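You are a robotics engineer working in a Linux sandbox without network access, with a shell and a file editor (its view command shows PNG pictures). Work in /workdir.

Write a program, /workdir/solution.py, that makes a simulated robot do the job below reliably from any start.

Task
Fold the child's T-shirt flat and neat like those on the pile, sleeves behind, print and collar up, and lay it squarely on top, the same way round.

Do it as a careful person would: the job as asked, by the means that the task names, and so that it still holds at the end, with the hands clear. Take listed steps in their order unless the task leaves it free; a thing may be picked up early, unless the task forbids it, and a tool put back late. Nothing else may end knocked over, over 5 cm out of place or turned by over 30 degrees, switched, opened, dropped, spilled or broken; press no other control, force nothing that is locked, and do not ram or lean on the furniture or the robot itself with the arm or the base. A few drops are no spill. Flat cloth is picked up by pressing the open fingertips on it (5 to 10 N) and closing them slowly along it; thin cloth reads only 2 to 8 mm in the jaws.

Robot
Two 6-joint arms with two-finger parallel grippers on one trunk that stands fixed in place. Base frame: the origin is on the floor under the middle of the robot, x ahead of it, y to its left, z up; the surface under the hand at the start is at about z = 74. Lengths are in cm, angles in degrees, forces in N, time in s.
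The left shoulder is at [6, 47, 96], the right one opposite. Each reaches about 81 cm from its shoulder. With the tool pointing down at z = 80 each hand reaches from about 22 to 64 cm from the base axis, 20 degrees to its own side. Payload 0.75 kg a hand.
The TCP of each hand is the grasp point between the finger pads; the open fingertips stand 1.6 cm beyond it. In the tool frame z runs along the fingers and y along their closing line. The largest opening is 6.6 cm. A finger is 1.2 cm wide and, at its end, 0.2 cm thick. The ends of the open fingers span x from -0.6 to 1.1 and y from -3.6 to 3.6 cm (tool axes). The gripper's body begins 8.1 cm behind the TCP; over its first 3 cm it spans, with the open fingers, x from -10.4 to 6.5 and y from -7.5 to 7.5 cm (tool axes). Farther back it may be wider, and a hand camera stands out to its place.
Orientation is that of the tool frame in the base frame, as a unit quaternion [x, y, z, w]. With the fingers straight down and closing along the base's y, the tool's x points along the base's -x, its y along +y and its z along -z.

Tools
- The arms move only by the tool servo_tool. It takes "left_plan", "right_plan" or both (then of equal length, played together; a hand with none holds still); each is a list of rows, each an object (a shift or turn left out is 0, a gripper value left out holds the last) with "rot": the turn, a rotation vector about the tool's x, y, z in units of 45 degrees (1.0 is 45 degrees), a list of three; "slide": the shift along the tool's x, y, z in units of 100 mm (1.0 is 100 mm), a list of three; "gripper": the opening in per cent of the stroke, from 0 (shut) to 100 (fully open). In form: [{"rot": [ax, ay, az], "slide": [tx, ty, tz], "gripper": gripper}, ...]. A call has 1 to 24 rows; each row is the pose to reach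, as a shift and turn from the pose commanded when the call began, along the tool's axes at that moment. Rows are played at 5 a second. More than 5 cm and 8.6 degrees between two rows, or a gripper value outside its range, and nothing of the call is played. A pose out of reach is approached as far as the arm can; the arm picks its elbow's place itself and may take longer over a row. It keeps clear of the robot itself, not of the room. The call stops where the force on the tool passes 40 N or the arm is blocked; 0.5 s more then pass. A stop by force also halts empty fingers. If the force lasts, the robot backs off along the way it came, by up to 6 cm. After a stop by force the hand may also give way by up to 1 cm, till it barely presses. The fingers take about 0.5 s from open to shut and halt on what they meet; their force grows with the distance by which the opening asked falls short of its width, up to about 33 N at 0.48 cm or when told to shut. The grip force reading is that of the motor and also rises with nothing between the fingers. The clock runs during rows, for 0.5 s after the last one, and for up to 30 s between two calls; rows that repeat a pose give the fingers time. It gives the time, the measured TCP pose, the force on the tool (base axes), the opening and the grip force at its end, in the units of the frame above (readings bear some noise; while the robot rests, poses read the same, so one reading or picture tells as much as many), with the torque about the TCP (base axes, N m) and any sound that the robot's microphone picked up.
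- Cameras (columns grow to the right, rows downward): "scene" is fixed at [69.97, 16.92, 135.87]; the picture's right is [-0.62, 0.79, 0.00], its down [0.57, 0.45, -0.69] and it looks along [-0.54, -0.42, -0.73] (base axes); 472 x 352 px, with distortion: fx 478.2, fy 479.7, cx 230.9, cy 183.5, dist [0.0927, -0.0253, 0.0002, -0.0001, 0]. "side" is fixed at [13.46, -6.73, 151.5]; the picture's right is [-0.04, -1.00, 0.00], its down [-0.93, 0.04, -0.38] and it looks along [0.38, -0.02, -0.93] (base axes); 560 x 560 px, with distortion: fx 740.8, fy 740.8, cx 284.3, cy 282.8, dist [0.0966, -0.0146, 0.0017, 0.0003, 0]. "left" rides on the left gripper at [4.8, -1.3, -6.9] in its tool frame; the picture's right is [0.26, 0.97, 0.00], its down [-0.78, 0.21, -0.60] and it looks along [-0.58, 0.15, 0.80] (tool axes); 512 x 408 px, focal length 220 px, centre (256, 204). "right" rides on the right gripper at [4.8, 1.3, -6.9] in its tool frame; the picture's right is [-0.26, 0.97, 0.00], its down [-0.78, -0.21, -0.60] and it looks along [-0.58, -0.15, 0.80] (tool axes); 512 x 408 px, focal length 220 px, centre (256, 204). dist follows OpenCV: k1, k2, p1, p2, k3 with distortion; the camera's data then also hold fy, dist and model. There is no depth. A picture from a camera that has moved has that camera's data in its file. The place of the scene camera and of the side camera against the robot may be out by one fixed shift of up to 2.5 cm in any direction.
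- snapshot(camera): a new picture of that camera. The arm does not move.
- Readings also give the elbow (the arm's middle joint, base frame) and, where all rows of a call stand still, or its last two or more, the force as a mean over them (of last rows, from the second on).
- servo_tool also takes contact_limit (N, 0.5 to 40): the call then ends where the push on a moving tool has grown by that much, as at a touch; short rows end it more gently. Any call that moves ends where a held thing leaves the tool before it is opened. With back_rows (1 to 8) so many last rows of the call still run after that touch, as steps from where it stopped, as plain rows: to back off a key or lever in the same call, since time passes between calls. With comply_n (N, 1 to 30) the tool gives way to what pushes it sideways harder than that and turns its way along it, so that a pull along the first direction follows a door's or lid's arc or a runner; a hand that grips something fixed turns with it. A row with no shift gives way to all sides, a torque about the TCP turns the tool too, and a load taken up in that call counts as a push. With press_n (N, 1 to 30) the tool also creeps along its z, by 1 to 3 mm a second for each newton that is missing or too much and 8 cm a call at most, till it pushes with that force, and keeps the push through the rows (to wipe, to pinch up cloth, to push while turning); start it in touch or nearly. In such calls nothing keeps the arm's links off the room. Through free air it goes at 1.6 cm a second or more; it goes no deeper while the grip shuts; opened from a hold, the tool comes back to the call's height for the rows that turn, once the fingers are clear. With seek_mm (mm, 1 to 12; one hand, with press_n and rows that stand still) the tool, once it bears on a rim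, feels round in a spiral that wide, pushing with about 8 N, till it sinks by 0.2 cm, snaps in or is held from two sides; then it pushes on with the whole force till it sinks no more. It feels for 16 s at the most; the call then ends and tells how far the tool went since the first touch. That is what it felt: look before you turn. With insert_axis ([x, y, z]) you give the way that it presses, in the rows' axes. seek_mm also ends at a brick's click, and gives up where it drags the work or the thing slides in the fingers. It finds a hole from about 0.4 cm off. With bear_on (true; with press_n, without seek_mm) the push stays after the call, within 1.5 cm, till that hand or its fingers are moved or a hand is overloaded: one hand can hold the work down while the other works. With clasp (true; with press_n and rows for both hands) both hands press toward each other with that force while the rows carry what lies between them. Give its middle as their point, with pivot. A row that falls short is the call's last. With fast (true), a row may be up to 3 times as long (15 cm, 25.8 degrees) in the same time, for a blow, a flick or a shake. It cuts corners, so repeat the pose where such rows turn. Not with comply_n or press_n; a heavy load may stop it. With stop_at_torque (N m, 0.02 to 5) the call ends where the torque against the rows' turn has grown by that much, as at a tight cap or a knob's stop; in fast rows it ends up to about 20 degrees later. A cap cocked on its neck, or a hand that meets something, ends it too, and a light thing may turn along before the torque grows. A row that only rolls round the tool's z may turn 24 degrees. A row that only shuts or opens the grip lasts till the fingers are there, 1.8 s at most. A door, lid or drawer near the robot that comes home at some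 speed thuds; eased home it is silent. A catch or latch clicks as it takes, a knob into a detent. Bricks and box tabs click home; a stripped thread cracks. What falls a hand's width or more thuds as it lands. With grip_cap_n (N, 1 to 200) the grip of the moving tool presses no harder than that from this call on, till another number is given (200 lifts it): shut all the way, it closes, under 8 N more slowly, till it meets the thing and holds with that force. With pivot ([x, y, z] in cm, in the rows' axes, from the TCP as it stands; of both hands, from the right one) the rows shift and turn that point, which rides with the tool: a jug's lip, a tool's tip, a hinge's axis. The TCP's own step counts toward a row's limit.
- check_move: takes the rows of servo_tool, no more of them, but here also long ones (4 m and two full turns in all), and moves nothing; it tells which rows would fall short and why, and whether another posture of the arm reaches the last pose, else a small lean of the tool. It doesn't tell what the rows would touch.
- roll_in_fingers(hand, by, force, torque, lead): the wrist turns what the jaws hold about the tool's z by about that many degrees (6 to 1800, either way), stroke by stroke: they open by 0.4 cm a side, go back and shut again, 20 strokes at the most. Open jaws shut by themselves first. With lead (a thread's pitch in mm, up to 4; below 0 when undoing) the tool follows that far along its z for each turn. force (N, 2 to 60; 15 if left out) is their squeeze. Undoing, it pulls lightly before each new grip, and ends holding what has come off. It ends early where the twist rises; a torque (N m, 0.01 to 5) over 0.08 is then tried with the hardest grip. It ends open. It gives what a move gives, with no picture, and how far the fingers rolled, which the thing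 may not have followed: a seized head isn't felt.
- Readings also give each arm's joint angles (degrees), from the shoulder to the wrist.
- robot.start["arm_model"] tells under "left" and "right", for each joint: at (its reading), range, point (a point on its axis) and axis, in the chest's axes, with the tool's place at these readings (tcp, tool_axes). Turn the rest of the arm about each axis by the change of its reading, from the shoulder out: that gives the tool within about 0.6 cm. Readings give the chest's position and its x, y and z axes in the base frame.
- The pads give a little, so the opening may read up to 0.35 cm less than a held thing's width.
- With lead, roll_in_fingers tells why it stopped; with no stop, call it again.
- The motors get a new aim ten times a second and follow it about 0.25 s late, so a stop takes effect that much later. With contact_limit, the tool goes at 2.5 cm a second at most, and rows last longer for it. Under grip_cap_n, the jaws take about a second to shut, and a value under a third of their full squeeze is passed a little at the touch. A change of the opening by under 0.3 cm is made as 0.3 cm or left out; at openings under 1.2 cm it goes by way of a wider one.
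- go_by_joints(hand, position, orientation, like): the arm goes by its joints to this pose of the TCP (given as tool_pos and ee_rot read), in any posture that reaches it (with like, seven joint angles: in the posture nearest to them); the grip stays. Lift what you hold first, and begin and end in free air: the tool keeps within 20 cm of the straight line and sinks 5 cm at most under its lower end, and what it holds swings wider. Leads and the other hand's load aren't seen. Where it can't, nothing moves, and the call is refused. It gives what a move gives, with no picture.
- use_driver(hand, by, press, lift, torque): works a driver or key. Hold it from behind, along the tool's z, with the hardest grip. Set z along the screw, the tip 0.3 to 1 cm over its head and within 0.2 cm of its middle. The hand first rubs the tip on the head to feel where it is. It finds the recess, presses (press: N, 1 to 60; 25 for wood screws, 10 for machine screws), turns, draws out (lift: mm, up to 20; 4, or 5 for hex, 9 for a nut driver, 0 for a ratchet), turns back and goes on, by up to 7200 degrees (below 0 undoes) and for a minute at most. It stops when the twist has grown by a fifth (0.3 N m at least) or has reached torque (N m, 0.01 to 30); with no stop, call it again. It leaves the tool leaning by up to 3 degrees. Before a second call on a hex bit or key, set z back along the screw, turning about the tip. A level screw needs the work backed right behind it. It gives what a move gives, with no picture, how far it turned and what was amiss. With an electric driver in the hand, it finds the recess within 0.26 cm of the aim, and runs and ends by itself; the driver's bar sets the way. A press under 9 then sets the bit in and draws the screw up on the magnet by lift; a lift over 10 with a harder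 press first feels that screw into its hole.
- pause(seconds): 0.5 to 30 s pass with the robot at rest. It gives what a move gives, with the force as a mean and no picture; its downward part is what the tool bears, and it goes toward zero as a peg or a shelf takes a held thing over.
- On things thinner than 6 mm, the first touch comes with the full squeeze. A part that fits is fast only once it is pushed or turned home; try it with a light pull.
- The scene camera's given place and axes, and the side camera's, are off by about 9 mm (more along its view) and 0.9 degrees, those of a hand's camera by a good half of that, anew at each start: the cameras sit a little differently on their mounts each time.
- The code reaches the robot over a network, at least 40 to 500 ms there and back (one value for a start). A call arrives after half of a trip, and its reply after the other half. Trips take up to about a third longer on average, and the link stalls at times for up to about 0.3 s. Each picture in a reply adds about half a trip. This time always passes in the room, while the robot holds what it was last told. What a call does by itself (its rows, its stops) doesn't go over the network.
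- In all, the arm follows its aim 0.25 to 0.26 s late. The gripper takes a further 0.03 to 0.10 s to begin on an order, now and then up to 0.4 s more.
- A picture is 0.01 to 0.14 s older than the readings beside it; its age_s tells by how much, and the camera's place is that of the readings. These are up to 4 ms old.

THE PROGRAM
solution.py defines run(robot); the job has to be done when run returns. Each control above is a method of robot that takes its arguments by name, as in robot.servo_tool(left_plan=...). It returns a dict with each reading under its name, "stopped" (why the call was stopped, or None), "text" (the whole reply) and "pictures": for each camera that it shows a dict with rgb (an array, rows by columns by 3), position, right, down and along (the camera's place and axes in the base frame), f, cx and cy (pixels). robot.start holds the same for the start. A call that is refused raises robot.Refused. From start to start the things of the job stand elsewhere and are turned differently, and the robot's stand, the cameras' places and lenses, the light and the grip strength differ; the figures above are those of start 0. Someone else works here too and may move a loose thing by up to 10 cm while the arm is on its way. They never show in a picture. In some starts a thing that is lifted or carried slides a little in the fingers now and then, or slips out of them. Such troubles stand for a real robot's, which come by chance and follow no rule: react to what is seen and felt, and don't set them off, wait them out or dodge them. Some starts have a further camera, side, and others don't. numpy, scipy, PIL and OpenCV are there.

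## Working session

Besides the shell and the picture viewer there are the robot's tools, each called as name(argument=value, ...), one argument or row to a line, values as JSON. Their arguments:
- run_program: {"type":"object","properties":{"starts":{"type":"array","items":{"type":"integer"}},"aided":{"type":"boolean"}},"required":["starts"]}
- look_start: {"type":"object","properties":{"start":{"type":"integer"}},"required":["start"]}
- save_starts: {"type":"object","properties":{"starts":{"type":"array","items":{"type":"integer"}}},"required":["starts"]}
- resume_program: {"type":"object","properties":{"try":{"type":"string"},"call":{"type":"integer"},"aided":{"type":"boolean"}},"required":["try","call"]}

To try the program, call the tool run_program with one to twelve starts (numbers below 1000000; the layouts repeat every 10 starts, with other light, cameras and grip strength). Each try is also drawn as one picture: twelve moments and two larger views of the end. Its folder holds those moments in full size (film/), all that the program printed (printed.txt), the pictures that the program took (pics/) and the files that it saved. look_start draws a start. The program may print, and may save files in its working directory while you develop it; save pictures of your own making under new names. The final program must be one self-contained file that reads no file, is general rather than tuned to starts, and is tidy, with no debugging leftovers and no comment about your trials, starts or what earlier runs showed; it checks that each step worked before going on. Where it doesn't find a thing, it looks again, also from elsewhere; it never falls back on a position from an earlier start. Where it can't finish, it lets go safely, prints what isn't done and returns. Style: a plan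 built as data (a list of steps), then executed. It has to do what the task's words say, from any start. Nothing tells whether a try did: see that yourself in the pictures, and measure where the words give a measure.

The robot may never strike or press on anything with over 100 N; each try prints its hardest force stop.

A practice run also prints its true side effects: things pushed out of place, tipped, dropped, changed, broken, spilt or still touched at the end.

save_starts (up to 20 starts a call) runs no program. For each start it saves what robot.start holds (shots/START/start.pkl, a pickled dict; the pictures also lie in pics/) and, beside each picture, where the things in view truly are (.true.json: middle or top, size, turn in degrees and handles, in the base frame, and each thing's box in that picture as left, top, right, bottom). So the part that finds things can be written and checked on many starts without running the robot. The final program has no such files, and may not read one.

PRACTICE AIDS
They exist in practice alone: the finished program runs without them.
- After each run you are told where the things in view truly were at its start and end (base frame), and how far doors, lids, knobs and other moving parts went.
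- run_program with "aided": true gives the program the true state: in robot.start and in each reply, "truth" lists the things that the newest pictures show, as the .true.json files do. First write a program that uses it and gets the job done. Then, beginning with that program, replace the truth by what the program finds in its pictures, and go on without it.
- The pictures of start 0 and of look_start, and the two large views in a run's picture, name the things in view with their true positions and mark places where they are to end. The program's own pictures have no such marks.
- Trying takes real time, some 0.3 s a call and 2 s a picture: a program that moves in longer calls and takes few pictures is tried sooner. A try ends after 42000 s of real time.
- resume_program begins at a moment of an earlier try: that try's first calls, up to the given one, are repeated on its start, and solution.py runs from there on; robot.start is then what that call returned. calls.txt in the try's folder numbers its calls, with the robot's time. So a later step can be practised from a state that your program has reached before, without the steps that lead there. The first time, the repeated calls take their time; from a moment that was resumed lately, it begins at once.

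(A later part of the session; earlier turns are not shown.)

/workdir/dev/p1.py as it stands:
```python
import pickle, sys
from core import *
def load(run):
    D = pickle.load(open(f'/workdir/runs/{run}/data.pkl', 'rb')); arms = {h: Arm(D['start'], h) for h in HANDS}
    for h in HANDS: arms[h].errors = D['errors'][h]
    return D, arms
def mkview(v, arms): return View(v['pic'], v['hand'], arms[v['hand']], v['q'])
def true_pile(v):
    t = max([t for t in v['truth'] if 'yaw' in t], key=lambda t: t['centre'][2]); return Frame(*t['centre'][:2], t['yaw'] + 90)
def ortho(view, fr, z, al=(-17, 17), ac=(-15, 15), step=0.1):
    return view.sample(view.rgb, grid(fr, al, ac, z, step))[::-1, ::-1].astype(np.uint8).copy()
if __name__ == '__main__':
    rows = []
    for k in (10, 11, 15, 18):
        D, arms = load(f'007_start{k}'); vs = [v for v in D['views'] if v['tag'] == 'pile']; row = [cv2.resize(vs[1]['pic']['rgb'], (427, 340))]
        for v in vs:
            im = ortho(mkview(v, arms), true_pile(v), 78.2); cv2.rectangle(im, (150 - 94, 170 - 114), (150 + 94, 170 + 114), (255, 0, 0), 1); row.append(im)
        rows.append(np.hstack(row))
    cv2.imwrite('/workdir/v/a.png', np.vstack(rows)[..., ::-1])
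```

```bash
cd /workdir/dev && cat job.py
```

```text
# ---------------------------------------------------------------- handling cloth

class Hands(Rig):
    """The ways in which the hands touch cloth."""

    def __init__(self, robot, watch):
        super().__init__(robot)
        self.watch = watch       # judges a last look before each touch, and may take the hands up to look better
        self.grips = {}          # where the cloth was last pinched
        self.trail = {}          # the rows along which it was last carried

    def holds(self, hand):
        return 0.14 < self.width(hand) < 1.3

    def land(self, rows):
        """Bring the fingertips down from above to just over these rows."""
        above = {hand: shifted(row, 7 * UP) for hand, row in rows.items()}
        self.move(above)
        if not self.watch([self.view(hand) for hand in rows]):
            self.move(above)
        self.move({hand: shifted(row, 2 * UP) for hand, row in rows.items()}, pace=2.6)
        self.steer(rows, -1.7 * UP)

    def press(self, paths, force):
        """Play rows while pressing on the table; the first rows stand still until the force has built up."""
        done = self.play({hand: [self.goal[hand]] * 2 + path for hand, path in paths.items()}, press_n=force)
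        self.trim.update({hand: np.zeros(3) for hand in paths})
        return done

    def slide(self, start, goal, touches, yaw, spread=0.0, lead=(1, 1, 1), opening=0.0, z=TABLE):
        """Slide cloth from one frame to another under fingertips that press on it and keep it taut.

        The hands draw apart by spread; lead tells how much x, y and heading run ahead of the whole move.
        """
        def row(hand, share):
            frame = start.toward(goal, np.minimum(1, share * vec(*lead)))
            tip = frame.at(*touches[hand], z)
            return tip, self.arms[hand].within_reach(tip, upright(frame.heading + yaw)), opening

        distance, angle = start.off(goal)
        count = int(np.clip(distance / 2 + angle / 5, 4, 19))
        self.land({hand: row(hand, 0) for hand in touches})
        paths = {hand: [] for hand in touches}
        for share in np.linspace(0, 1, count + 1):
            rows = {hand: row(hand, share) for hand in touches}
            middle = np.mean([tip for tip, _, _ in rows.values()], axis=0)
            for hand, now in rows.items():
                apart = unit(heading_of(now[0] - middle)) * spread * (1 + share) / 2
                paths[hand].append(shifted(now, apart + 0.3 * UP))
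        self.press(paths, 4)
        self.play({hand: self.reachable(hand, [shifted(self.goal[hand], vec(0, SIDE[hand] * out, up))
                                               for out, up in ((0, 2), (0, 4.5), (3, 7), (7, 9))])
                   for hand in touches})

    def pinch_row(self, hand, grip, opening, bias):
        """The open hand with its inner finger over a grip's point, raised by the bias angle."""
        arm = self.arms[hand]
        tip = grip.point - opening / 2 * (np.cos(np.radians(bias)) * unit(grip.inward) - np.sin(np.radians(bias)) * UP)
        away = grip.inward + 90 * np.sign(unit(grip.inward + 90) @ (tip - arm.shoulder))
        for angle in np.arange(bias, bias - 12, -0.5):
            rot = tilted(grip.splay, away) @ tilted(angle, grip.inward) @ upright(grip.yaw)
            rot = arm.within_reach(tip, rot, away)
            if rot[2, 2] < -0.8:
                break
        return tip, rot, opening

    def close_on(self, grips, bias):
        """Shut the pressing fingers slowly, each hand moving so that its inner finger stays where it is."""
        paths = {}
        for hand, grip in grips.items():
            tip, rot, opening = self.goal[hand]
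            way = np.cos(np.radians(bias)) * unit(grip.inward) - 0.6 * np.sin(np.radians(bias)) * UP
            paths[hand] = [(tip + way * ((opening - gap) / 2 + JOINT_LAG), rot, gap)
                           for gap in (*np.linspace(opening, min(opening, 1.4), 8), 0, 0, 0)]
        return self.press(paths, 6)

    def pinch(self, grips, opening, bias):
        """Gather edges of cloth: the inner finger presses on it while the outer one closes in from the table."""
        self.grips = grips
        self.land({hand: self.pinch_row(hand, grip, opening, bias) for hand, grip in grips.items()})
        for _ in range(3):
            if self.close_on(grips, bias):
                break
            for hand in grips:
                self.adopt(hand, 0 if self.holds(hand) else self.width(hand))
        if not all(map(self.holds, grips)):
            self.undo_pinch(grips)
            raise Setback("the fingers did not catch the cloth")

    def release(self, strokes, opening=3.0):
        """Open one finger and stroke the gathered edge flat with it, then rise. A stroke is (heading, length, rise)."""
        paths = {}
        for hand, (way, length, rise) in strokes.items():
            tip, rot, _ = self.goal[hand]
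            opened = tip + unit(way) * opening / 2
            rows = [(tip + (opened - tip) * share, rot, opening * share) for share in (0.5, 1, 1)]
            rows += [(opened + (unit(way) * length + UP * rise) * share, rot, opening) for share in shares(3)]
            rows += [shifted(rows[-1], UP * height) for height in (1.75, 3.85, 7)]
            paths[hand] = self.reachable(hand, rows)
        if paths:
            self.play(paths)

    def undo_pinch(self, hands):
        self.release({hand: (self.grips[hand].inward + 180, 1.5, 0.4) for hand in hands})

    def carry(self, paths, undoable=1.0):
        """Carry pinched cloth along rows. If it slips within this share of the way, what is still held is put back."""
        paths = {hand: [self.goal[hand], *self.reachable(hand, path)] for hand, path in paths.items()}
        reached, count = 0, min(map(len, paths.values())) - 1
        for _ in range(4):
            through = self.play({hand: path[reached + 1:] for hand, path in paths.items()})
            reached = count if through else self.nearest_row(paths)
            self.trail = {hand: path[:reached + 1] for hand, path in paths.items()}
            if reached < undoable * (count + 1) and not all(map(self.holds, paths)):
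                self.put_back()
                raise Setback("the cloth slipped from the fingers")
            if reached == count:
                return
        raise GiveUp("the arms are held up while carrying the cloth")

    def nearest_row(self, paths):
        return int(np.argmin(sum(np.linalg.norm([tip - self.pose(hand)[0] for tip, _, _ in path], axis=1)
                                 for hand, path in paths.items())))

    def put_back(self):
        """Go back along the last carry and let go; an empty hand keeps above the cloth."""
        held = list(filter(self.holds, self.trail))
        self.play({hand: self.reachable(hand, [shifted(row, UP * (0 if hand in held else 6)) for row in rows[::-1]])
                   for hand, rows in self.trail.items()})
        self.undo_pinch(held)

    def rest(self, hands):
        self.move({hand: (vec(36, SIDE[hand] * 30, 102), upright(0), STROKE) for hand in hands})

    def withdraw(self):
        """Set down what is still held and take both hands up and away."""
        held = {hand: self.goal[hand] for hand in self.grips if self.holds(hand)}
        if held:
            self.move({hand: shifted(row, min(0, PILE_TOP + 2 - row[0][2]) * UP) for hand, row in held.items()}, pace=2)
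            self.undo_pinch(held)
        self.move({hand: shifted(row, max(0, PILE_TOP + 8 - row[0][2]) * UP) for hand, row in self.goal.items()})
        self.rest(HANDS)


# ---------------------------------------------------------------- the job

# A look has an aim for each hand: (along, across, the hand's yaw, the camera's height, the least lean).
OVERVIEWS = [{"left": (42, 16, 0, 38), "right": (42, -26, 0, 38)},
             {"left": (48, 8, 80, 38), "right": (46, -42, -80, 38)},
             {"left": (36, 30, -40, 38), "right": (50, -12, 40, 36)}]
CALIBRATION_LOOKS = [{"left": (10, 18, -40, 22), "right": (-14, -14, -80, 22)},
                     {"left": (12, 14, 50, 28), "right": (8, -18, 10, 20)},
                     {"left": (-14, 15, 90, 20), "right": (8, -16, 85, 28)}]

CORNERS = vec((-1, -1), (-1, 1), (1, -1), (1, 1))        # of a folded shirt: right and left of its fold, then of its collar


class Job:
    """What is known of the shirt and the pile, and the steps that change it."""

    def __init__(self, robot):
        self.hands = Hands(robot, self.watch)
        self.shirt = Piece(None, shirt_shape, (), TABLE + 0.3)
        self.pile = Piece(None, printed_shape, (), PILE_RIM)
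        self.pile_doubts = 0     # how often the shirt was put back to measure the pile anew
        self.aims = {"left": (0, 14, 0, 34), "right": (0, -14, 0, 34)}       # the look that last showed the shirt

    def look(self, frame, aims, z=TABLE):
        self.hands.move({hand: self.hands.viewpoint(hand, frame.at(along, across, z), *stance)
                         for hand, (along, across, *stance) in aims.items()})
        return [self.hands.view(hand) for hand in aims]

    def away_from_pile(self, points):
        """Where the pile cannot be, even if it has been moved."""
        if self.pile.frame is None:
            return nowhere(points)
        return np.linalg.norm(self.pile.frame.local(points), axis=1) > 25

    def look_around(self, shirt):
        """Search the table for the pile and for the shirt in some form; gives the shirt, or None, and the views."""
        views = self.look(ROOM, OVERVIEWS[0])
        for aims in OVERVIEWS[1:]:
            views += self.look(ROOM, aims)
            pile, pile_score = search(views, self.pile.at(None), self.away_from_pile)
            found, shirt_score = search(views, shirt, pile.covers)
            if min(pile_score, shirt_score) > LEAST_SCORE:
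                self.pile = pile
                return found, views
        return None, views

    def measure(self, guess):
        """Look at the shirt closely; True if it lies about as guessed."""
        views = self.look(guess.frame, self.aims)
        shirt = fit(views, guess, self.pile.covers)
        bare, stray, seen = compare(views, shirt, self.pile.covers)
        if bare + stray > MOST_MISFIT or seen < 0.5:
            return False
        self.shirt = shirt
        return True

    def locate(self, aims, expected, *others):
        """Find the shirt, searching the table if need be; False if it has not the expected form but one of the others."""
        self.aims = aims
        if self.measure(expected):
            return True
        for form in (expected, *others):
            found, _ = self.look_around(form)
            if found and self.measure(found):
                return form is expected
        raise GiveUp("the shirt is out of shape or out of sight")

    def find_again(self):
        if self.shirt.frame is not None:
            self.locate(self.aims, self.shirt)

    def watch(self, views):
        """True if the views show the shirt where it was; else it is found again, and a setback raised if it has moved."""
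        frame = self.shirt.frame
        bare, stray, _ = compare(views, self.shirt, self.pile.covers)
        if bare + stray < MOST_CHANGE and fit(views, self.shirt.rigid(), self.pile.covers, swing=1).frame.near(frame, 1.5, 5):
            return True
        self.find_again()
        if not self.shirt.frame.near(frame, 1.0, 4):
            raise Setback("the shirt has moved")
        return False

    def survey(self):
        """Find both things, and calibrate the arms and their cameras on the outline of the spread shirt."""
        hands = self.hands
        for _ in range(3):
            first = [hands.view(hand) for hand in HANDS]
            shirt, views = self.look_around(self.shirt)
            if shirt is None:
                continue
            views += first + [view for aims in CALIBRATION_LOOKS for view in self.look(shirt.frame, aims)]
            errors, frame, fits = calibrate(views, shirt.frame)
            if len(fits) >= 6 and min(fits) > 0.5:
                for hand, arm in hands.arms.items():
                    arm.errors = errors[hand]
                    hands.goal[hand] = (*hands.pose(hand), STROKE)
                self.shirt = shirt.at(frame)
                self.pile, _ = search(views, self.pile.at(None), self.away_from_pile)
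                return
        raise GiveUp("the spread shirt and the pile cannot be made out")

    def shift(self, goal, aims, tolerance=(3.5, 8), **how):
        """Slide the shirt until it lies near a goal."""
        for _ in range(3):
            if self.shirt.frame.near(goal, *tolerance):
                return
            self.hands.slide(self.shirt.frame, goal, **how)
            self.locate(aims, self.shirt.at(goal))
        if not self.shirt.frame.near(goal, *np.multiply(2, tolerance)):
            raise GiveUp("the shirt does not slide along with the fingers")

    def check_fold(self, aims, folded):
        if not self.locate(aims, folded, self.shirt):
            raise Setback("the fold did not stay")

    def fold_side(self, side, crease, lay, aims):
        """Fold a side over by its cuff and its hem corner.

        The crease is given by its distances from the middle line at hem and shoulder; lay gives each hand's
        height as it lets go, and the length and rise of its stroke.
        """
        frame, hands = self.shirt.frame, self.hands
        hem, shoulder = frame.at(-MIDDLE, side * crease[0]), frame.at(SHOULDERS - MIDDLE, side * crease[1])
        along = unit(heading_of(shoulder - hem))
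        inward, twists = frame.heading - side * 90, {"left": side * 15, "right": 0}
        edges = {"left": frame.at(CUFF[0] - MIDDLE, side * CUFF[1]), "right": frame.at(2 - MIDDLE, side * PATTERN[1, 1])}
        hands.pinch({hand: Grip(edges[hand] + 3.2 * unit(inward + twist), inward + twist, frame.heading + twist)
                     for hand, twist in twists.items()}, opening=5.4, bias=2)
        paths = {}
        for hand, grip in hands.grips.items():
            foot = hem + along * ((grip.point - hem) @ along)
            last = (2 * foot - grip.point + lay[hand][0] * UP, upright(frame.heading - twists[hand]), 0)
            rise = 0.85 * np.linalg.norm(foot - grip.point)
            paths[hand] = [shifted(blend(hands.goal[hand], last, (1 - np.cos(angle)) / 2), rise * np.sin(angle) * UP)
                           for angle in np.pi * shares(16)]
        hands.carry(paths, undoable=0.5)
        hands.steer(HANDS)
        hands.release({hand: (inward - twists[hand], *lay[hand][1:]) for hand in HANDS})
        if self.shirt.sizes:
            other_hem, other_shoulder = self.shirt.sizes
            folded = Piece(frame, strip_shape, ((other_hem + crease[0]) / 2, other_shoulder, crease[1]), TABLE + 0.5)
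        else:
            folded = self.shirt._replace(sizes=crease)
        self.check_fold(aims, folded)

    def fold_in_half(self, aims, roundness=0.35, left_grip=5.2, via_height=19.5, depth=3.9, short=3.4, high=24.0, lay_lean=12, right_in=1.8, apart=0.3):
        """Lift the strip by its shoulders, which draws the hem near, and lay them down on the hem."""
        hands, strip = self.hands, self.shirt
        _, left, right = strip.sizes
        bar = strip.frame.moved(SHOULDERS - MIDDLE - depth, (left - right) / 2).reversed()
        across = {"left": left_grip, "right": -max((left + right) / 2 - right_in, 6.6)}
        splay = {"left": 12, "right": 28}
        hands.pinch({hand: Grip(bar.at(0, across[hand]), bar.heading - SIDE[hand] * 10, bar.heading + SIDE[hand] * 80,
                                splay[hand]) for hand in HANDS}, opening=6.0, bias=3)

        def row(hand, frame, height, laid=0.0):
            rot = tilted(lay_lean * laid, frame.heading + 180) @ upright(frame.heading + SIDE[hand] * 88)
            rot = tilted(splay[hand] + laid * (splay["right"] - splay[hand]), frame.heading - SIDE[hand] * 90) @ rot
            return frame.at(0, across[hand] + SIDE[hand] * apart, TABLE + height), rot, 0

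        top = bar.moved(NEAREST - bar.centre[0])
        hands.carry({hand: [row(hand, bar.toward(top, share ** 2), high * share) for share in shares(11)]
                     for hand in HANDS}, undoable=0.3)

        lying = 47.3 - high
        guess = strip.rigid().at(top.moved(lying - MIDDLE).reversed())
        found = fit([hands.view(hand) for hand in HANDS], guess,
                    lambda points: (top.local(points)[:, 0] < lying - 10) | self.pile.covers(points), swing=1)
        hem = (found if found.frame.near(guess.frame, 4, 10) else guess).frame.moved(-MIDDLE).reversed()

        via, end = hem.moved(-20), hem.moved(-short)
        paths = {}
        for hand in HANDS:
            paths[hand] = [row(hand, top.toward(via, share), high + (via_height - high) * share) for share in shares(3)]
            for share in shares(11):
                forth = (1 - roundness) * share + roundness * np.sin(share * np.pi / 2)
                up = (1 - roundness) * (1 - share) + roundness * np.cos(share * np.pi / 2)
                paths[hand].append(row(hand, via.toward(end, forth), 2.4 + (via_height - 2.4) * up, share))
        hands.carry(paths, undoable=0)
        hands.steer(HANDS)
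        hands.release({hand: (end.heading, 4.0, 0.4) for hand in HANDS})
        self.check_fold(aims, Piece(hem.moved(3.0 - FOLDED[0] / 2), printed_shape, FOLDED, TABLE + 1.2))

    def measure_pile(self):
        self.hands.rest(["left"])
        for yaw in (90, 0, -60):
            views = self.look(self.pile.frame, {"right": (0, 0, yaw, 33)}, self.pile.top)
            guess, score = search(views, self.pile.at(None),
                                  lambda points: self.away_from_pile(points) | self.shirt.covers(points))
            if score > LEAST_SCORE:
                self.pile = fit(views, guess, self.shirt.covers)
                bare, stray, seen = compare(views, self.pile, self.shirt.covers)
                if bare + stray < MOST_CHANGE and seen > 0.7:
                    return
        raise GiveUp("the pile is not to be seen")

    def dock(self, gap=25, touch=(-1, 0), yaw=0):
        goal = self.pile.frame.moved(0, gap)
        self.shift(goal, {"right": (0, -2, goal.heading + 90, 35)}, (3, 8), touches={"right": touch}, yaw=yaw, opening=6.0, z=TABLE + 1)

    def tow(self, lift=15, depth=4.0, along=0.35, bias=12, brush=1.8, beyond=1.0, power=4, ahead=0.2):
        """Pinch the side of the packet that faces the pile, raise it and draw the packet over the pile."""
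        hands, shirt, pile = self.hands, self.shirt.frame, self.pile.frame
        hitch = depth - np.clip(self.shirt.sizes[1], 16.5, 21) / 2
        grip = Grip(shirt.at(along, hitch), shirt.heading + 90, shirt.heading)
        hands.pinch({"right": grip}, opening=6.4, bias=bias)
        raised = (grip.point - 1.5 * unit(grip.inward) + lift * UP, upright(shirt.heading), 0)
        hands.carry({"right": between(hands.goal["right"], raised, 6)})
        if self.pile_doubts < 2 and not shows_print(hands.view("right"), pile, PILE_TOP):
            self.pile_doubts += 1
            hands.put_back()
            raise Setback("the pile seems to have moved")
        above = (pile.at(along + ahead, hitch - beyond, raised[0][2]), upright(pile.heading), 0)
        drop = raised[0][2] - PILE_TOP - 2.5
        hands.carry({"right": [shifted(blend(raised, above, share), -drop * share ** power * UP) for share in shares(16)]})
        hands.steer(["right"], -1.5 * UP)
        hands.release({"right": (pile.heading - 90, brush, 0.8)}, opening=4.5)

    def measure_laid(self):
        """Look at the shirt on the pile; gives how far each of its corners has to go out to reach the pile's."""
        pile = self.pile.frame
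        views = self.look(pile, {"right": (-3, -2, pile.heading + 105, 38)}, PILE_TOP)
        self.shirt = fit(views, Piece(pile, printed_shape, FOLDED, PILE_TOP + 1.2), nowhere)
        bare, stray, seen = compare(views, self.shirt, nowhere)
        if bare + stray > MOST_CHANGE or seen < 0.5 or not self.shirt.frame.near(pile, 6, 25):
            raise GiveUp("the shirt does not lie folded on the pile")
        reached = pile.local([self.shirt.frame.at(*point) for point in CORNERS * FOLDED / 2])
        return np.maximum(0, np.divide(FOLDED, 2) - reached * CORNERS)

    def stroke(self, corner, length):
        """Stroke a corner of the laid shirt outward, along and across it; the rest follows once it is taut."""
        start = Frame(*self.shirt.frame.at(*(CORNERS[corner] * (5.8, 4.5) - (1.2, 0)))[:2], self.pile.frame.heading)
        way = CORNERS[corner] * length * (1 + STROKE_LAG / np.linalg.norm(length))
        self.hands.slide(start, start.moved(*way), {"right": (0, 0)}, yaw=0, opening=4.0, z=PILE_TOP + 0.8)

    def smooth(self):
        """Stroke out the ridge that towing raises between the pinch and the fold."""
        self.stroke(0, np.maximum(self.measure_laid()[0], (1.0, 0.5)))

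    def square_up(self):
        """Stroke the corner that falls shortest of the pile's outward, until all of them are near."""
        for _ in range(4):
            short = self.measure_laid()
            if short.max() < 1.1:
                break
            self.stroke(short.max(1).argmax(), short[short.max(1).argmax()])
        else:
            short = self.measure_laid()
        if short.max() > 2.3 or np.abs(np.subtract(self.shirt.sizes, FOLDED)).max() > 3:
            raise GiveUp("the shirt does not lie squarely on the pile")


# After a setback the shirt is found again, and the work resumes that many steps back.
Step = namedtuple("Step", "name action back arguments", defaults=[0, {}])

PLAN = [
    Step("find the shirt and the pile", Job.survey),
    Step("turn the shirt sideways", Job.shift, 0, dict(
        goal=Frame(49, 11, 75), touches={"left": (14, 14), "right": (-16, -13.5)}, yaw=-15, spread=1.0,
        lead=(2.5, 1.5, 1), aims={"left": (12, 12, 0, 34), "right": (-14, 7, 0, 34)})),
    Step("fold the near side in", Job.fold_side, 1, dict(
        side=1, crease=(10.1, 11.6), lay={"left": (1.5, 3.0, 0.4), "right": (1.5, 3.0, 0.4)},
        aims={"left": (12, 4, 0, 34), "right": (-14, 4, 0, 34)})),
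    Step("draw the shirt nearer", Job.shift, 0, dict(
        goal=Frame(31.5, 13, 90), touches={"left": (13.5, 5.5), "right": (-18.5, 5.5)}, yaw=-90, spread=0.5,
        aims={"left": (12, 0, 0, 34), "right": (-14, 0, 0, 34)})),
    Step("fold the far side in", Job.fold_side, 1, dict(
        side=-1, crease=(10.0, 10.4), lay={"left": (2.0, 3.0, 0.4), "right": (1.5, 2.0, 1.0)},
        aims={"left": (12, 2, 0, 34), "right": (-14, 2, 0, 34)})),
    Step("turn the collar toward the robot", Job.shift, 0, dict(
        goal=Frame(47.5, -1, 180), touches={"left": (18.5, 0), "right": (-7, 0)}, yaw=-110, spread=0.7,
        aims={"left": (3, -5, 90, 34, 15), "right": (3, 5, -90, 34, 25)})),
    Step("fold the shirt in half", Job.fold_in_half, 1, dict(
        aims={"left": (0, 5, 80, 34, 15), "right": (0, -5, -80, 34, 25)})),
    Step("measure the pile", Job.measure_pile),
    Step("slide the shirt beside the pile", Job.dock, 1),
    Step("lay the shirt on the pile", Job.tow, 2),
    Step("smooth it", Job.smooth),
    Step("square it up", Job.square_up),
]


def execute(job, refused):
    """Work through the plan; gives the steps that are not done."""
    position, setbacks = 0, 0
    try:
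        while position < len(PLAN):
            step = PLAN[position]
            try:
                step.action(job, **step.arguments)
                position += 1
            except Setback as setback:
                setbacks += 1
                if setbacks > MOST_SETBACKS:
                    raise
                print(f"Trying again to {step.name}: {setback}.")
                job.find_again()
                position -= step.back
    except (GiveUp, refused) as reason:
        print(f"Giving up: {reason}.")
    return PLAN[position:]


def run(robot):
    job = Job(robot)
    left = execute(job, robot.Refused)
    try:
        job.hands.withdraw()
    except (GiveUp, robot.Refused) as reason:
        print(f"The hands could not be taken clear: {reason}.")
    print("Not done: " + "; ".join(step.name for step in left) + "." if left else "The shirt lies folded on the pile.")
```

```bash
cd /workdir/dev && cat ev.py && ls ../runs | tail -14 && cat mk.sh && cat v14.py && cat hooks.py | head -120
```

```text
"""usage: ev.py out runs... -> truth measures of the laid shirt and top views"""
import sys, re
from p1 import *
np.set_printoptions(precision=1, suppress=True, linewidth=220, sign=' ')
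ims = []
for run in sys.argv[2:]:
    D, arms = load(run); L = open(f'/workdir/runs/{run}/log.txt').read()
    vs = [v for v in D['views'] if v['tag'] == __import__('os').environ.get('T', 'final look')]
    if not vs: print(run, 'no end', re.findall(r'(?:Giving|Trying).*', L)); continue
    v = vs[-1]; pl = true_pile([w for w in D['views'] if w['n'] <= v['n'] and any('yaw' in t and t['centre'][2] > 76 for t in w['truth'])][-1]); t = [t for t in v['truth'] if 'own_corners' in t][0]
    C = pl.local(np.array(t['corners'])); C = C[np.argsort(np.arctan2(C[:, 1], C[:, 0]))]; O = pl.local(np.array(t['own_corners'])); N = pl.local(np.array(t['neck']))
    tops = re.findall(r'FIT (half|dock) look.* top ([\d.]+)', L)
    print(run[4:].ljust(9), 'along', C[[0, 3, 1, 2], 0], 'across', C[:, 1], 'neck', N, round(t['neck'][2] - 78.2, 1), 'hem', O[:2].ravel(), 'cuffs', O[2:, 1], 'top', [round(float(z) - 74, 1) for _, z in tops], round(t['top_z'] - 78.2, 1), re.findall(r'(?:Giving|Trying).*', L) or '')
    im = ortho(mkview(v, arms), pl, 80.0, (-16, 16), (-12.8, 12.8)); cv2.rectangle(im, (128 - 94, 160 - 114), (128 + 94, 160 + 114), (255, 0, 0), 1)
    cv2.putText(im, run[4:], (3, 14), 0, 0.5, (255, 0, 0), 1); ims.append(im[:320, :256])
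ims += [np.zeros_like(ims[0])] * (-len(ims) % 6)
cv2.imwrite(sys.argv[1], np.vstack([np.hstack(ims[i:i + 6]) for i in range(0, len(ims), 6)])[..., ::-1])
013_start60
013_start61
014_start50
014_start52
014_start54
014_start56
014_start57
014_start58
014_start59
014_start62
014_start63
014_start65
014_start68
014_start71
cd /workdir/dev; cat core.py hooks.py job.py tail.py $1 > ../solution.py
VAR = {k: dict(half=dict(left_grip=4.0)) for k in (1, 2, 3, 5, 8)}
wrap_function('shows_print', lambda r, *a: print("PRINT", r))
def extra(job): pass

import builtins, pickle, time
np.set_printoptions(precision=2, suppress=True, linewidth=200)
def print(*a):
    with open('log.txt', 'a') as f: builtins.print(*a, file=f)
DATA = dict(views=[], calls=[], marks=[])
class DevRobot:
    def __init__(s, r): s.r = r; s.start = r.start; s.Refused = r.Refused; s.n = 0; s.truth = r.start.get('truth', [])
    def __getattr__(s, k):
        def f(**kw):
            s.n += 1; out = getattr(s.r, k)(**kw)
            if 'truth' in out and k == 'snapshot': s.truth = out['truth']
            return out
        return f
_Rig = Rig
class Rig(_Rig):
    def __init__(s, robot):
        DATA['start'] = robot.start; s.tag = ''; super().__init__(DevRobot(robot))
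    def play(s, paths, **kw):
        t = time.time(); ok = super().play(paths, **kw); L = s.reply
        out = f"[{s.robot.n}] {s.tag} t={L.get('time_s')} real={time.time()-t:.0f}" + (f" STOP={L['stopped']}" if L['stopped'] else "") + (" press" if kw else "")
        for h in paths:
            p, R = s.pose(h); g = paths[h][-1]
            out += f" | {h[0]} p={np.round(p,1)} e={np.round(p-g[0],1)} re={np.round(rotvec_of(R@g[1].T),1)} F={L[h+'_force']} w={L[h+'_grip_width']} g={L[h+'_grasp_force']}"
            DATA['calls'].append(dict(n=s.robot.n, hand=h, q=s.angles(h), order=s.order[h], F=L[h + '_force'], M=L[h + '_torque'], press=bool(kw)))
        print(' '.join(out.split()))
        if L['stopped'] or any(np.linalg.norm(s.pose(h)[0] - paths[h][-1][0]) > 3 for h in paths): print('TEXT', L.get('text', '')[:400].replace('\n', ' / '))
        return ok
    def view(s, hand):
        pic = s.robot.snapshot(camera=hand)["pictures"][hand]
        DATA['views'].append(dict(n=s.robot.n, tag=s.tag, hand=hand, pic=pic, q=s.angles(hand), errors=s.arms[hand].errors.copy(), truth=s.robot.truth))
        return View(pic, hand, s.arms[hand], s.angles(hand))
    def peek(s, *cams):
        for c in cams:
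            if c in s.robot.start['pictures']: s.robot.snapshot(camera=c)
    def save(s):
        DATA['errors'] = {h: s.arms[h].errors for h in HANDS}; pickle.dump(DATA, open('data.pkl', 'wb'))
    def true(s):
        for t in s.robot.truth:
            if 'own_corners' in t: return f"TRUE corners {np.array(t['own_corners'])[:, :2].tolist()} neck {t['neck']} top {t['top_z']} open {t['lies_open']}"
```

```bash
cd /workdir/dev && cat look.py zoom.py q1.py; cat tail.py
```

```text
"""usage: look.py out.png cols 'tag regex' runs...  -> rectified composite of each look"""
import sys, re
from p1 import *
def groups(D):
    out = []
    for v in D['views']:
        if out and out[-1][-1]['tag'] == v['tag'] and out[-1][-1]['n'] == v['n'] - 1: out[-1].append(v)
        else: out.append([v])
    return out
def composite(g, arms, fr, z, al, ac, step):
    P = grid(fr, al, ac, z, step); acc = np.zeros(P.shape); best = np.full(P.shape[:2], 1e9)
    for v in g:
        V = mkview(v, arms); im = V.sample(V.rgb, P); ok = im.max(2) > 0; dark = cv2.GaussianBlur(((im.max(2) - im.min(2) < 22) & (im.max(2) < 110)).astype(np.float32), (0, 0), 2) > 0.4
        cost = np.linalg.norm(P[..., :2] - V.camera()[0][:2], axis=2) + 200 * dark + 1e9 * ~ok; m = cost < best; acc[m] = im[m]; best[m] = cost[m]
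    return acc[::-1, ::-1].astype(np.uint8).copy()
if __name__ == '__main__':
    out, cols, pat = sys.argv[1], int(sys.argv[2]), sys.argv[3]; ims = []; R = float(__import__('os').environ.get('R', 27)); N = int(__import__('os').environ.get('N', 320))
    for run in sys.argv[4:]:
        D, arms = load(run)
        for g in groups(D):
            if re.search(pat, g[0]['tag']):
                t = [t for t in g[-1]['truth'] if 'own_corners' in t]
                if not t: continue
                c = t[0]['centre']; im = composite(g, arms, Frame(c[0], c[1], 0), c[2], (-R, R), (-R, R), 2 * R / N)[:N, :N].copy()
                cv2.putText(im, f"{run[4:]} {g[0]['tag']} {g[0]['n']}", (3, 14), 0, 0.45, (255, 0, 0), 1); ims.append(im)
    ims += [np.zeros_like(ims[0])] * (-len(ims) % cols)
    cv2.imwrite(out, np.vstack([np.hstack(ims[i:i + cols]) for i in range(0, len(ims), cols)])[..., ::-1])
"""usage: zoom.py out cols 'tag regex' runs -> each view rectified on the shirt"""
import sys, re
from p1 import *
cols = int(sys.argv[2]); ims = []; N = 1536 // cols
for run in sys.argv[4:]:
    D, arms = load(run)
    for v in D['views']:
        if re.search(sys.argv[3], v['tag'] + ' ' + v['hand']):
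            t = [t for t in v['truth'] if 'own_corners' in t][0]; c = t['centre']
            im = ortho(mkview(v, arms), Frame(c[0], c[1], 0), c[2], (-14, 16), (-15, 15), 30 / N)[:N, :N].copy()
            cv2.putText(im, f"{run[9:]} {v['tag']} {v['hand'][0]} {t['top_z']} {t['neck'][2]}", (3, 14), 0, 0.5, (255, 0, 0), 1); ims.append(im)
ims += [np.zeros_like(ims[0])] * (-len(ims) % cols)
cv2.imwrite(sys.argv[1], np.vstack([np.hstack(ims[i:i + cols]) for i in range(0, len(ims), cols)])[..., ::-1])
from p1 import *
import glob, os, re
np.set_printoptions(precision=1, suppress=True, linewidth=220, sign=' ', floatmode='fixed')
out = []
for run in sorted(os.path.basename(p) for p in glob.glob('../runs/01[1-3]_*')):
    D, arms = load(run); m = [k for k in D['marks'] if k['tag'] == 'pile look']
    if not m: continue
    pile = Frame(*m[-1]['frame'])
    for v in D['views']:
        if v['tag'] not in ('final look', 'laid look') or (run[2] == '1' and v['tag'] == 'laid look'): continue
        V = mkview(v, arms); tp = true_pile(v); t = [t for t in v['truth'] if 'own_corners' in t][0]
        C = tp.local(np.array(t['corners'])); C = C[np.argsort(np.arctan2(C[:, 1], C[:, 0]))]; N = tp.local(np.array(t['neck'])); M = tp.local(np.array(t['centre']))
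        f = fit([V], Piece(pile, printed_shape, FOLDED, PILE_TOP + 1.2), nowhere)
        red, green, blue = cv2.GaussianBlur(V.rgb.astype(np.float32), (0, 0), 1).transpose(2, 0, 1)
        px = np.argwhere((blue > 1.15 * green) & (red > 1.05 * green) & (blue > 60))[:, ::-1]; o = pile.local(V.on_plane(px, PILE_TOP + 2.8)[0]); o = np.median(o[np.linalg.norm(o - [-3, 0], axis=1) < 6], 0)
        e = pile.local(V.on_plane(V.edges, PILE_TOP + 1.2)[0]); e = e[np.linalg.norm(e - [-2, 0], axis=1) < 18]
        def ext(sel, k, s): return np.percentile(s * e[sel, k], 80) if sel.sum() > 2 else np.nan
        sp, co = (e[:, 0] < -4) & (e[:, 0] > -9), (e[:, 0] > 2) & (e[:, 0] < 7); L, R = e[:, 1] > 6, e[:, 1] < -6
        sides = np.array([ext(sp & R, 1, -1), ext(co & R, 1, -1), ext(co & L, 1, 1), ext(sp & L, 1, 1)])
        row = dict(run=run, tag=v['tag'], C=C, N=N, M=M, fit=np.r_[pile.local(f.frame.centre), wrap(f.frame.heading - pile.heading)], sizes=np.array(f.sizes), o=o, sides=sides, perr=np.r_[tp.local(pile.centre), wrap(pile.heading - tp.heading)])
        out.append(row); print(run[9:], v['tag'][:4], 'perr', row['perr'], 'M', M, 'N', N, 'across', C[:, 1], '| fit', row['fit'], row['sizes'], 'print', o, 'sides', sides)
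pickle.dump(out, open('/tmp/q1.pkl', 'wb'))


# ---- dev instrumentation
Frame.__repr__ = lambda s: f"({s.centre[0]:.1f}, {s.centre[1]:.1f}) h {s.heading:.1f}"
def wrap_method(cls, name, before=None, after=None):
    f = getattr(cls, name)
    def g(s, *a, **k):
        if before: before(s, *a, **k)
        r = f(s, *a, **k)
        if after: after(s, r, *a, **k)
        return r
    setattr(cls, name, g)
def wrap_function(name, after):
    f = globals()[name]
    def g(*a, **k):
        r = f(*a, **k); after(r, *a, **k); return r
    globals()[name] = g
J = {'step': ''}
def sub(rig, what): rig.tag = J['step'] + ' ' + what
def _fit(r, views, piece, *a, **k):
    print("FIT", J['rig'].tag, "guess", piece.frame, "->", r.frame, np.array(r.sizes), J['rig'].true())
    DATA['marks'].append(dict(n=J['rig'].robot.n, tag=J['rig'].tag, frame=(*r.frame.centre[:2], r.frame.heading), sizes=r.sizes))
wrap_function('fit', _fit)
wrap_function('search', lambda r, *a, **k: print("SEARCH", r[0].frame, round(r[1], 2)))
wrap_function('compare', lambda r, *a, **k: print("COMPARE", J['rig'].tag, r[0], r[1], round(r[2], 2)))
wrap_function('calibrate', lambda r, v, f: print("CAL", r[1], np.array(r[2]), r[0], J['rig'].true()))
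wrap_method(Job, 'measure_laid', after=lambda s, r: print("SHORT", r.tolist() and np.round(r, 1).tolist()))
wrap_method(Job, 'stroke', before=lambda s, c, l: print("STROKE", c, l))
def _pressed(s, r, paths, force):
    if force >= 6:
        print("PINCH", s.tag, r, {h: s.width(h) for h in paths}); t = s.tag; s.tag += 'ed'
        for h in paths: s.view(h)
        s.tag = t
wrap_method(Hands, 'press', after=_pressed)
wrap_method(Hands, 'pinch', before=lambda s, *a, **k: sub(s, 'pinch'))
wrap_method(Hands, 'slide', before=lambda s, *a, **k: sub(s, 'slide'))
wrap_method(Hands, 'carry', before=lambda s, *a, **k: sub(s, 'carry'))
def _release(s, ways, *a, **k):
    sub(s, 'release')
    for h in ways: s.view(h)
    print("RELEASE", s.tag, s.true())
wrap_method(Hands, 'release', before=_release)
wrap_method(Job, 'look', before=lambda s, *a, **k: sub(s.hands, 'look'))
wrap_method(Job, '__init__', after=lambda s, *a: J.update(job=s, rig=s.hands))
def piles(rig): return [(t['centre'], t['yaw'] + 90) for t in rig.robot.truth if 'yaw' in t]
def laid(job, tag, stances):
    rig = job.hands; J['step'] = tag
    for yaw, ht, lean in stances: job.look(job.pile.frame, {"right": (0, 0, job.pile.frame.heading + yaw, ht, lean)}, 79)
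    print("LAID", tag, job.pile.frame, piles(rig), rig.true()); rig.save()
PILES = {0: (41.8, -45.9), 1: (45.2, -32.6), 2: (43.3, -32.3), 3: (41.5, -40.5), 4: (48.2, -34.6), 5: (51.1, -56.3), 6: (38.8, -52.4), 7: (43.7, -50.4), 8: (42.3, -28.5), 9: (39.6, -35.3)}
def layout(job):
    c = job.pile.frame.centre[:2]; p = piles(job.hands)
    if p: c = max(p, key=lambda t: t[0][2])[0][:2]
    return min(PILES, key=lambda k: np.linalg.norm(np.subtract(PILES[k], c)))
TAGS = "survey turned near dragged far strip half pile dock tow smooth final".split()
def _step(tag, action):
    def g(job, **arguments):
        J['step'] = job.hands.tag = tag
        if tag != 'survey':
            if 'layout' not in J: J['layout'] = layout(job); print("LAYOUT", J['layout'], VAR.get(J['layout']))
            arguments = dict(arguments, **VAR.get(J['layout'], {}).get(tag, {}))
        try: action(job, **arguments)
        finally:
            if tag == 'final': extra(job)
            job.hands.save()
    return g
PLAN = [s._replace(action=_step(t, s.action)) for t, s in zip(TAGS, PLAN)]
```

```bash
cd /workdir/dev && R=$(ls ../runs | grep ^014_); T='smooth look' python3 ev.py /tmp/a.png $R; echo; python3 ev.py /tmp/b.png $R; R=15 N=256 python3 look.py /tmp/c.png 6 'half look' $(ls ../runs | grep ^014_) 2>&1 | tail -3
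```

```text
start50   along [-10.3 -10.1   9.2   9.9] across [-7.6 -9.1 10.4 10.7] neck [ 10.3   0.2] 0.1 hem [ 7.1  6.1  4.9 -3.3] cuffs [ 3.7  7.5] top [4.1, 3.6] 3.7 
start52   along [-10.2 -12.3   8.8   6.8] across [-9.7 -8.2 10.7  7.5] neck [ 8.7  1. ] 0.1 hem [ 8.4  5.9  7.4 -4. ] cuffs [ 3.4 -4.5] top [4.6, 4.3] 3.4 
start54   along [-10.2 -10.4  10.    8.8] across [-8.5 -8.2 10.6 10.1] neck [ 9.9  1.2] 0.1 hem [ 7.9  4.2  8.  -3.6] cuffs [ 3.9  4.3] top [3.9, 3.9] 3.5 
start56   along [-10.  -11.4  10.4   8.7] across [-8.4 -7.8  9.9  9.1] neck [ 10.1   1.3] 0.1 hem [ 7.4  5.1  6.1 -3.8] cuffs [ 5.4  2.6] top [3.7, 3.4] 4.0 
start57   along [ -9.9 -12.1  10.3   8. ] across [-9.6 -8.1 10.   8.6] neck [ 9.4  0.9] 0.1 hem [ 7.   3.4  6.8 -2.5] cuffs [ 3.7 -3.8] top [3.5, 3.3] 3.6 
start58   along [-10.1 -10.9   9.3   9.2] across [-10.1 -10.4   8.7   8.6] neck [10.2 -1.4] 0.2 hem [ 7.3  4.9  6.7 -5. ] cuffs [ 2.6 -4.1] top [3.6, 3.2] 3.9 ['Trying again to smooth it: the shirt has moved.', 'Trying again to smooth it: the shirt has moved.', 'Trying again to smooth it: the shirt has moved.', 'Trying again to smooth it: the shirt has moved.', 'Trying again to smooth it: the shirt has moved.', 'Trying again to smooth it: the shirt has moved.', 'Trying again to smooth it: the shirt has moved.', 'Trying again to smooth it: the shirt has moved.', 'Giving up: the shirt has moved.']
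start59   along [-10.7  -9.3   9.   10.6] across [ -7.6 -11.1   8.2  10.5] neck [10.5 -2.1] 0.1 hem [ 7.8  2.7  6.6 -4. ] cuffs [ 3.2  1.9] top [3.7, 3.6] 4.0 
start62   along [-10.7 -11.4   8.8   8.3] across [-9.1 -9.3  9.2  8.5] neck [ 9.3 -0.1] 0.1 hem [ 7.7  2.6  6.5 -5.2] cuffs [ 2.1 -1.9] top [4.4, 3.7] 4.0 
start63   along [ -9.9 -10.2   9.8   8.3] across [-7.6 -9.5 10.3  9.5] neck [ 10.2   0.2] 0.1 hem [ 7.7  4.   7.5 -5.8] cuffs [ 3.2 -2.8] top [3.8, 3.8] 4.2 
start65   along [-10.2  -7.9   9.1   9.5] across [ -7.7 -10.4  10.5  10.6] neck [10.3 -1.6] 0.1 hem [ 8.9  3.8  7.8 -4.8] cuffs [ 4.2 -3.3] top [4.2, 4.2] 4.7 
start68   along [ -9.8 -12.3   9.6   6.5] across [-9.6 -8.6 10.4  7.6] neck [ 9.4  0.1] 0.1 hem [ 6.6  3.6  6.4 -4.1] cuffs [ 4.2 -3.7] top [3.3, 3.2] 4.4 
start71   along [-10.6 -11.1   9.6   8.4] across [-8.9 -9.3  8.9  8.6] neck [ 9.4  0. ] 0.1 hem [ 7.2  2.6  6.5 -4. ] cuffs [ 3.6  5.2] top [3.6, 3.3] 3.8 

start50   along [-11.3 -10.2   8.9  10. ] across [-7.9 -9.2 10.3 10.8] neck [10.3 -0. ] 0.1 hem [ 7.2  6.   4.8 -3.2] cuffs [ 3.7  7.5] top [4.1, 3.6] 3.3 
start52   along [-10.5 -10.1   8.7  10. ] across [-8.3 -8.9  9.7  9.4] neck [ 9.7  0.3] 0.1 hem [10.3  5.4  8.1 -4.1] cuffs [ 3.6 -4.2] top [4.6, 4.3] 3.5 
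start54   along [-10.7 -10.8   9.2   8.2] across [-8.9 -8.6 10.9 10. ] neck [ 9.6  0.8] 0.1 hem [ 7.9  4.3  8.1 -3.5] cuffs [ 3.8  4.3] top [3.9, 3.9] 3.6 
start56   along [-10.6 -11.6  10.2   8.6] across [-8.7 -8.1 10.   8.7] neck [ 10.1   1.2] 0.1 hem [ 7.3  5.   6.1 -3.9] cuffs [ 5.3  2.5] top [3.7, 3.4] 3.3 
start57   along [-10.5 -10.2  10.1   9.9] across [-8.7 -9.3  9.4 10. ] neck [ 10.5   0.1] 0.1 hem [ 8.4  3.1  7.6 -2.9] cuffs [ 3.8 -3.9] top [3.5, 3.3] 2.9 
014_start58 no end ['Trying again to smooth it: the shirt has moved.', 'Trying again to smooth it: the shirt has moved.', 'Trying again to smooth it: the shirt has moved.', 'Trying again to smooth it: the shirt has moved.', 'Trying again to smooth it: the shirt has moved.', 'Trying again to smooth it: the shirt has moved.', 'Trying again to smooth it: the shirt has moved.', 'Trying again to smooth it: the shirt has moved.', 'Giving up: the shirt has moved.']
start59   along [-10.5 -10.1   9.8  10.2] across [-7.5 -9.1 10.5 11.2] neck [ 10.8   0.1] 0.1 hem [ 7.8  4.6  7.  -2.3] cuffs [ 4.8  3.5] top [3.7, 3.6] 3.1 
start62   along [-11.8 -11.7   8.2   8. ] across [-9.4 -9.6  9.3  8.3] neck [ 9.1 -0.3] 0.1 hem [ 7.5  2.7  6.4 -5.3] cuffs [ 2.  -1.9] top [4.4, 3.7] 3.7 
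start63   along [-11.  -10.8   8.7   8.3] across [ -7.8 -10.   10.3   9.7] neck [ 9.7 -0.4] 0.1 hem [ 7.5  4.   7.5 -5.7] cuffs [ 3.3 -2.8] top [3.8, 3.8] 3.5 
start65   along [-10.4  -8.4   9.2   8.9] across [-7.3 -8.5 11.4 11.2] neck [ 10.2   0.3] 0.1 hem [ 8.7  5.9  8.1 -2.7] cuffs [ 5.8 -1.8] top [4.2, 4.2] 4.0 
start68   along [-10.  -10.8  10.2   9.7] across [-8.6 -8.3 10.   9. ] neck [ 10.9   0.3] 0.1 hem [ 8.4  4.1  7.7 -3.6] cuffs [ 4.9 -3.2] top [3.3, 3.2] 3.4 
start71   along [-11.7 -11.7   8.6   7.5] across [-9.4 -9.5  9.5  8.1] neck [ 9.1 -0.2] 0.1 hem [ 7.1  2.7  6.4 -4. ] cuffs [ 3.4  5.1] top [3.6, 3.3] 3.2 
```

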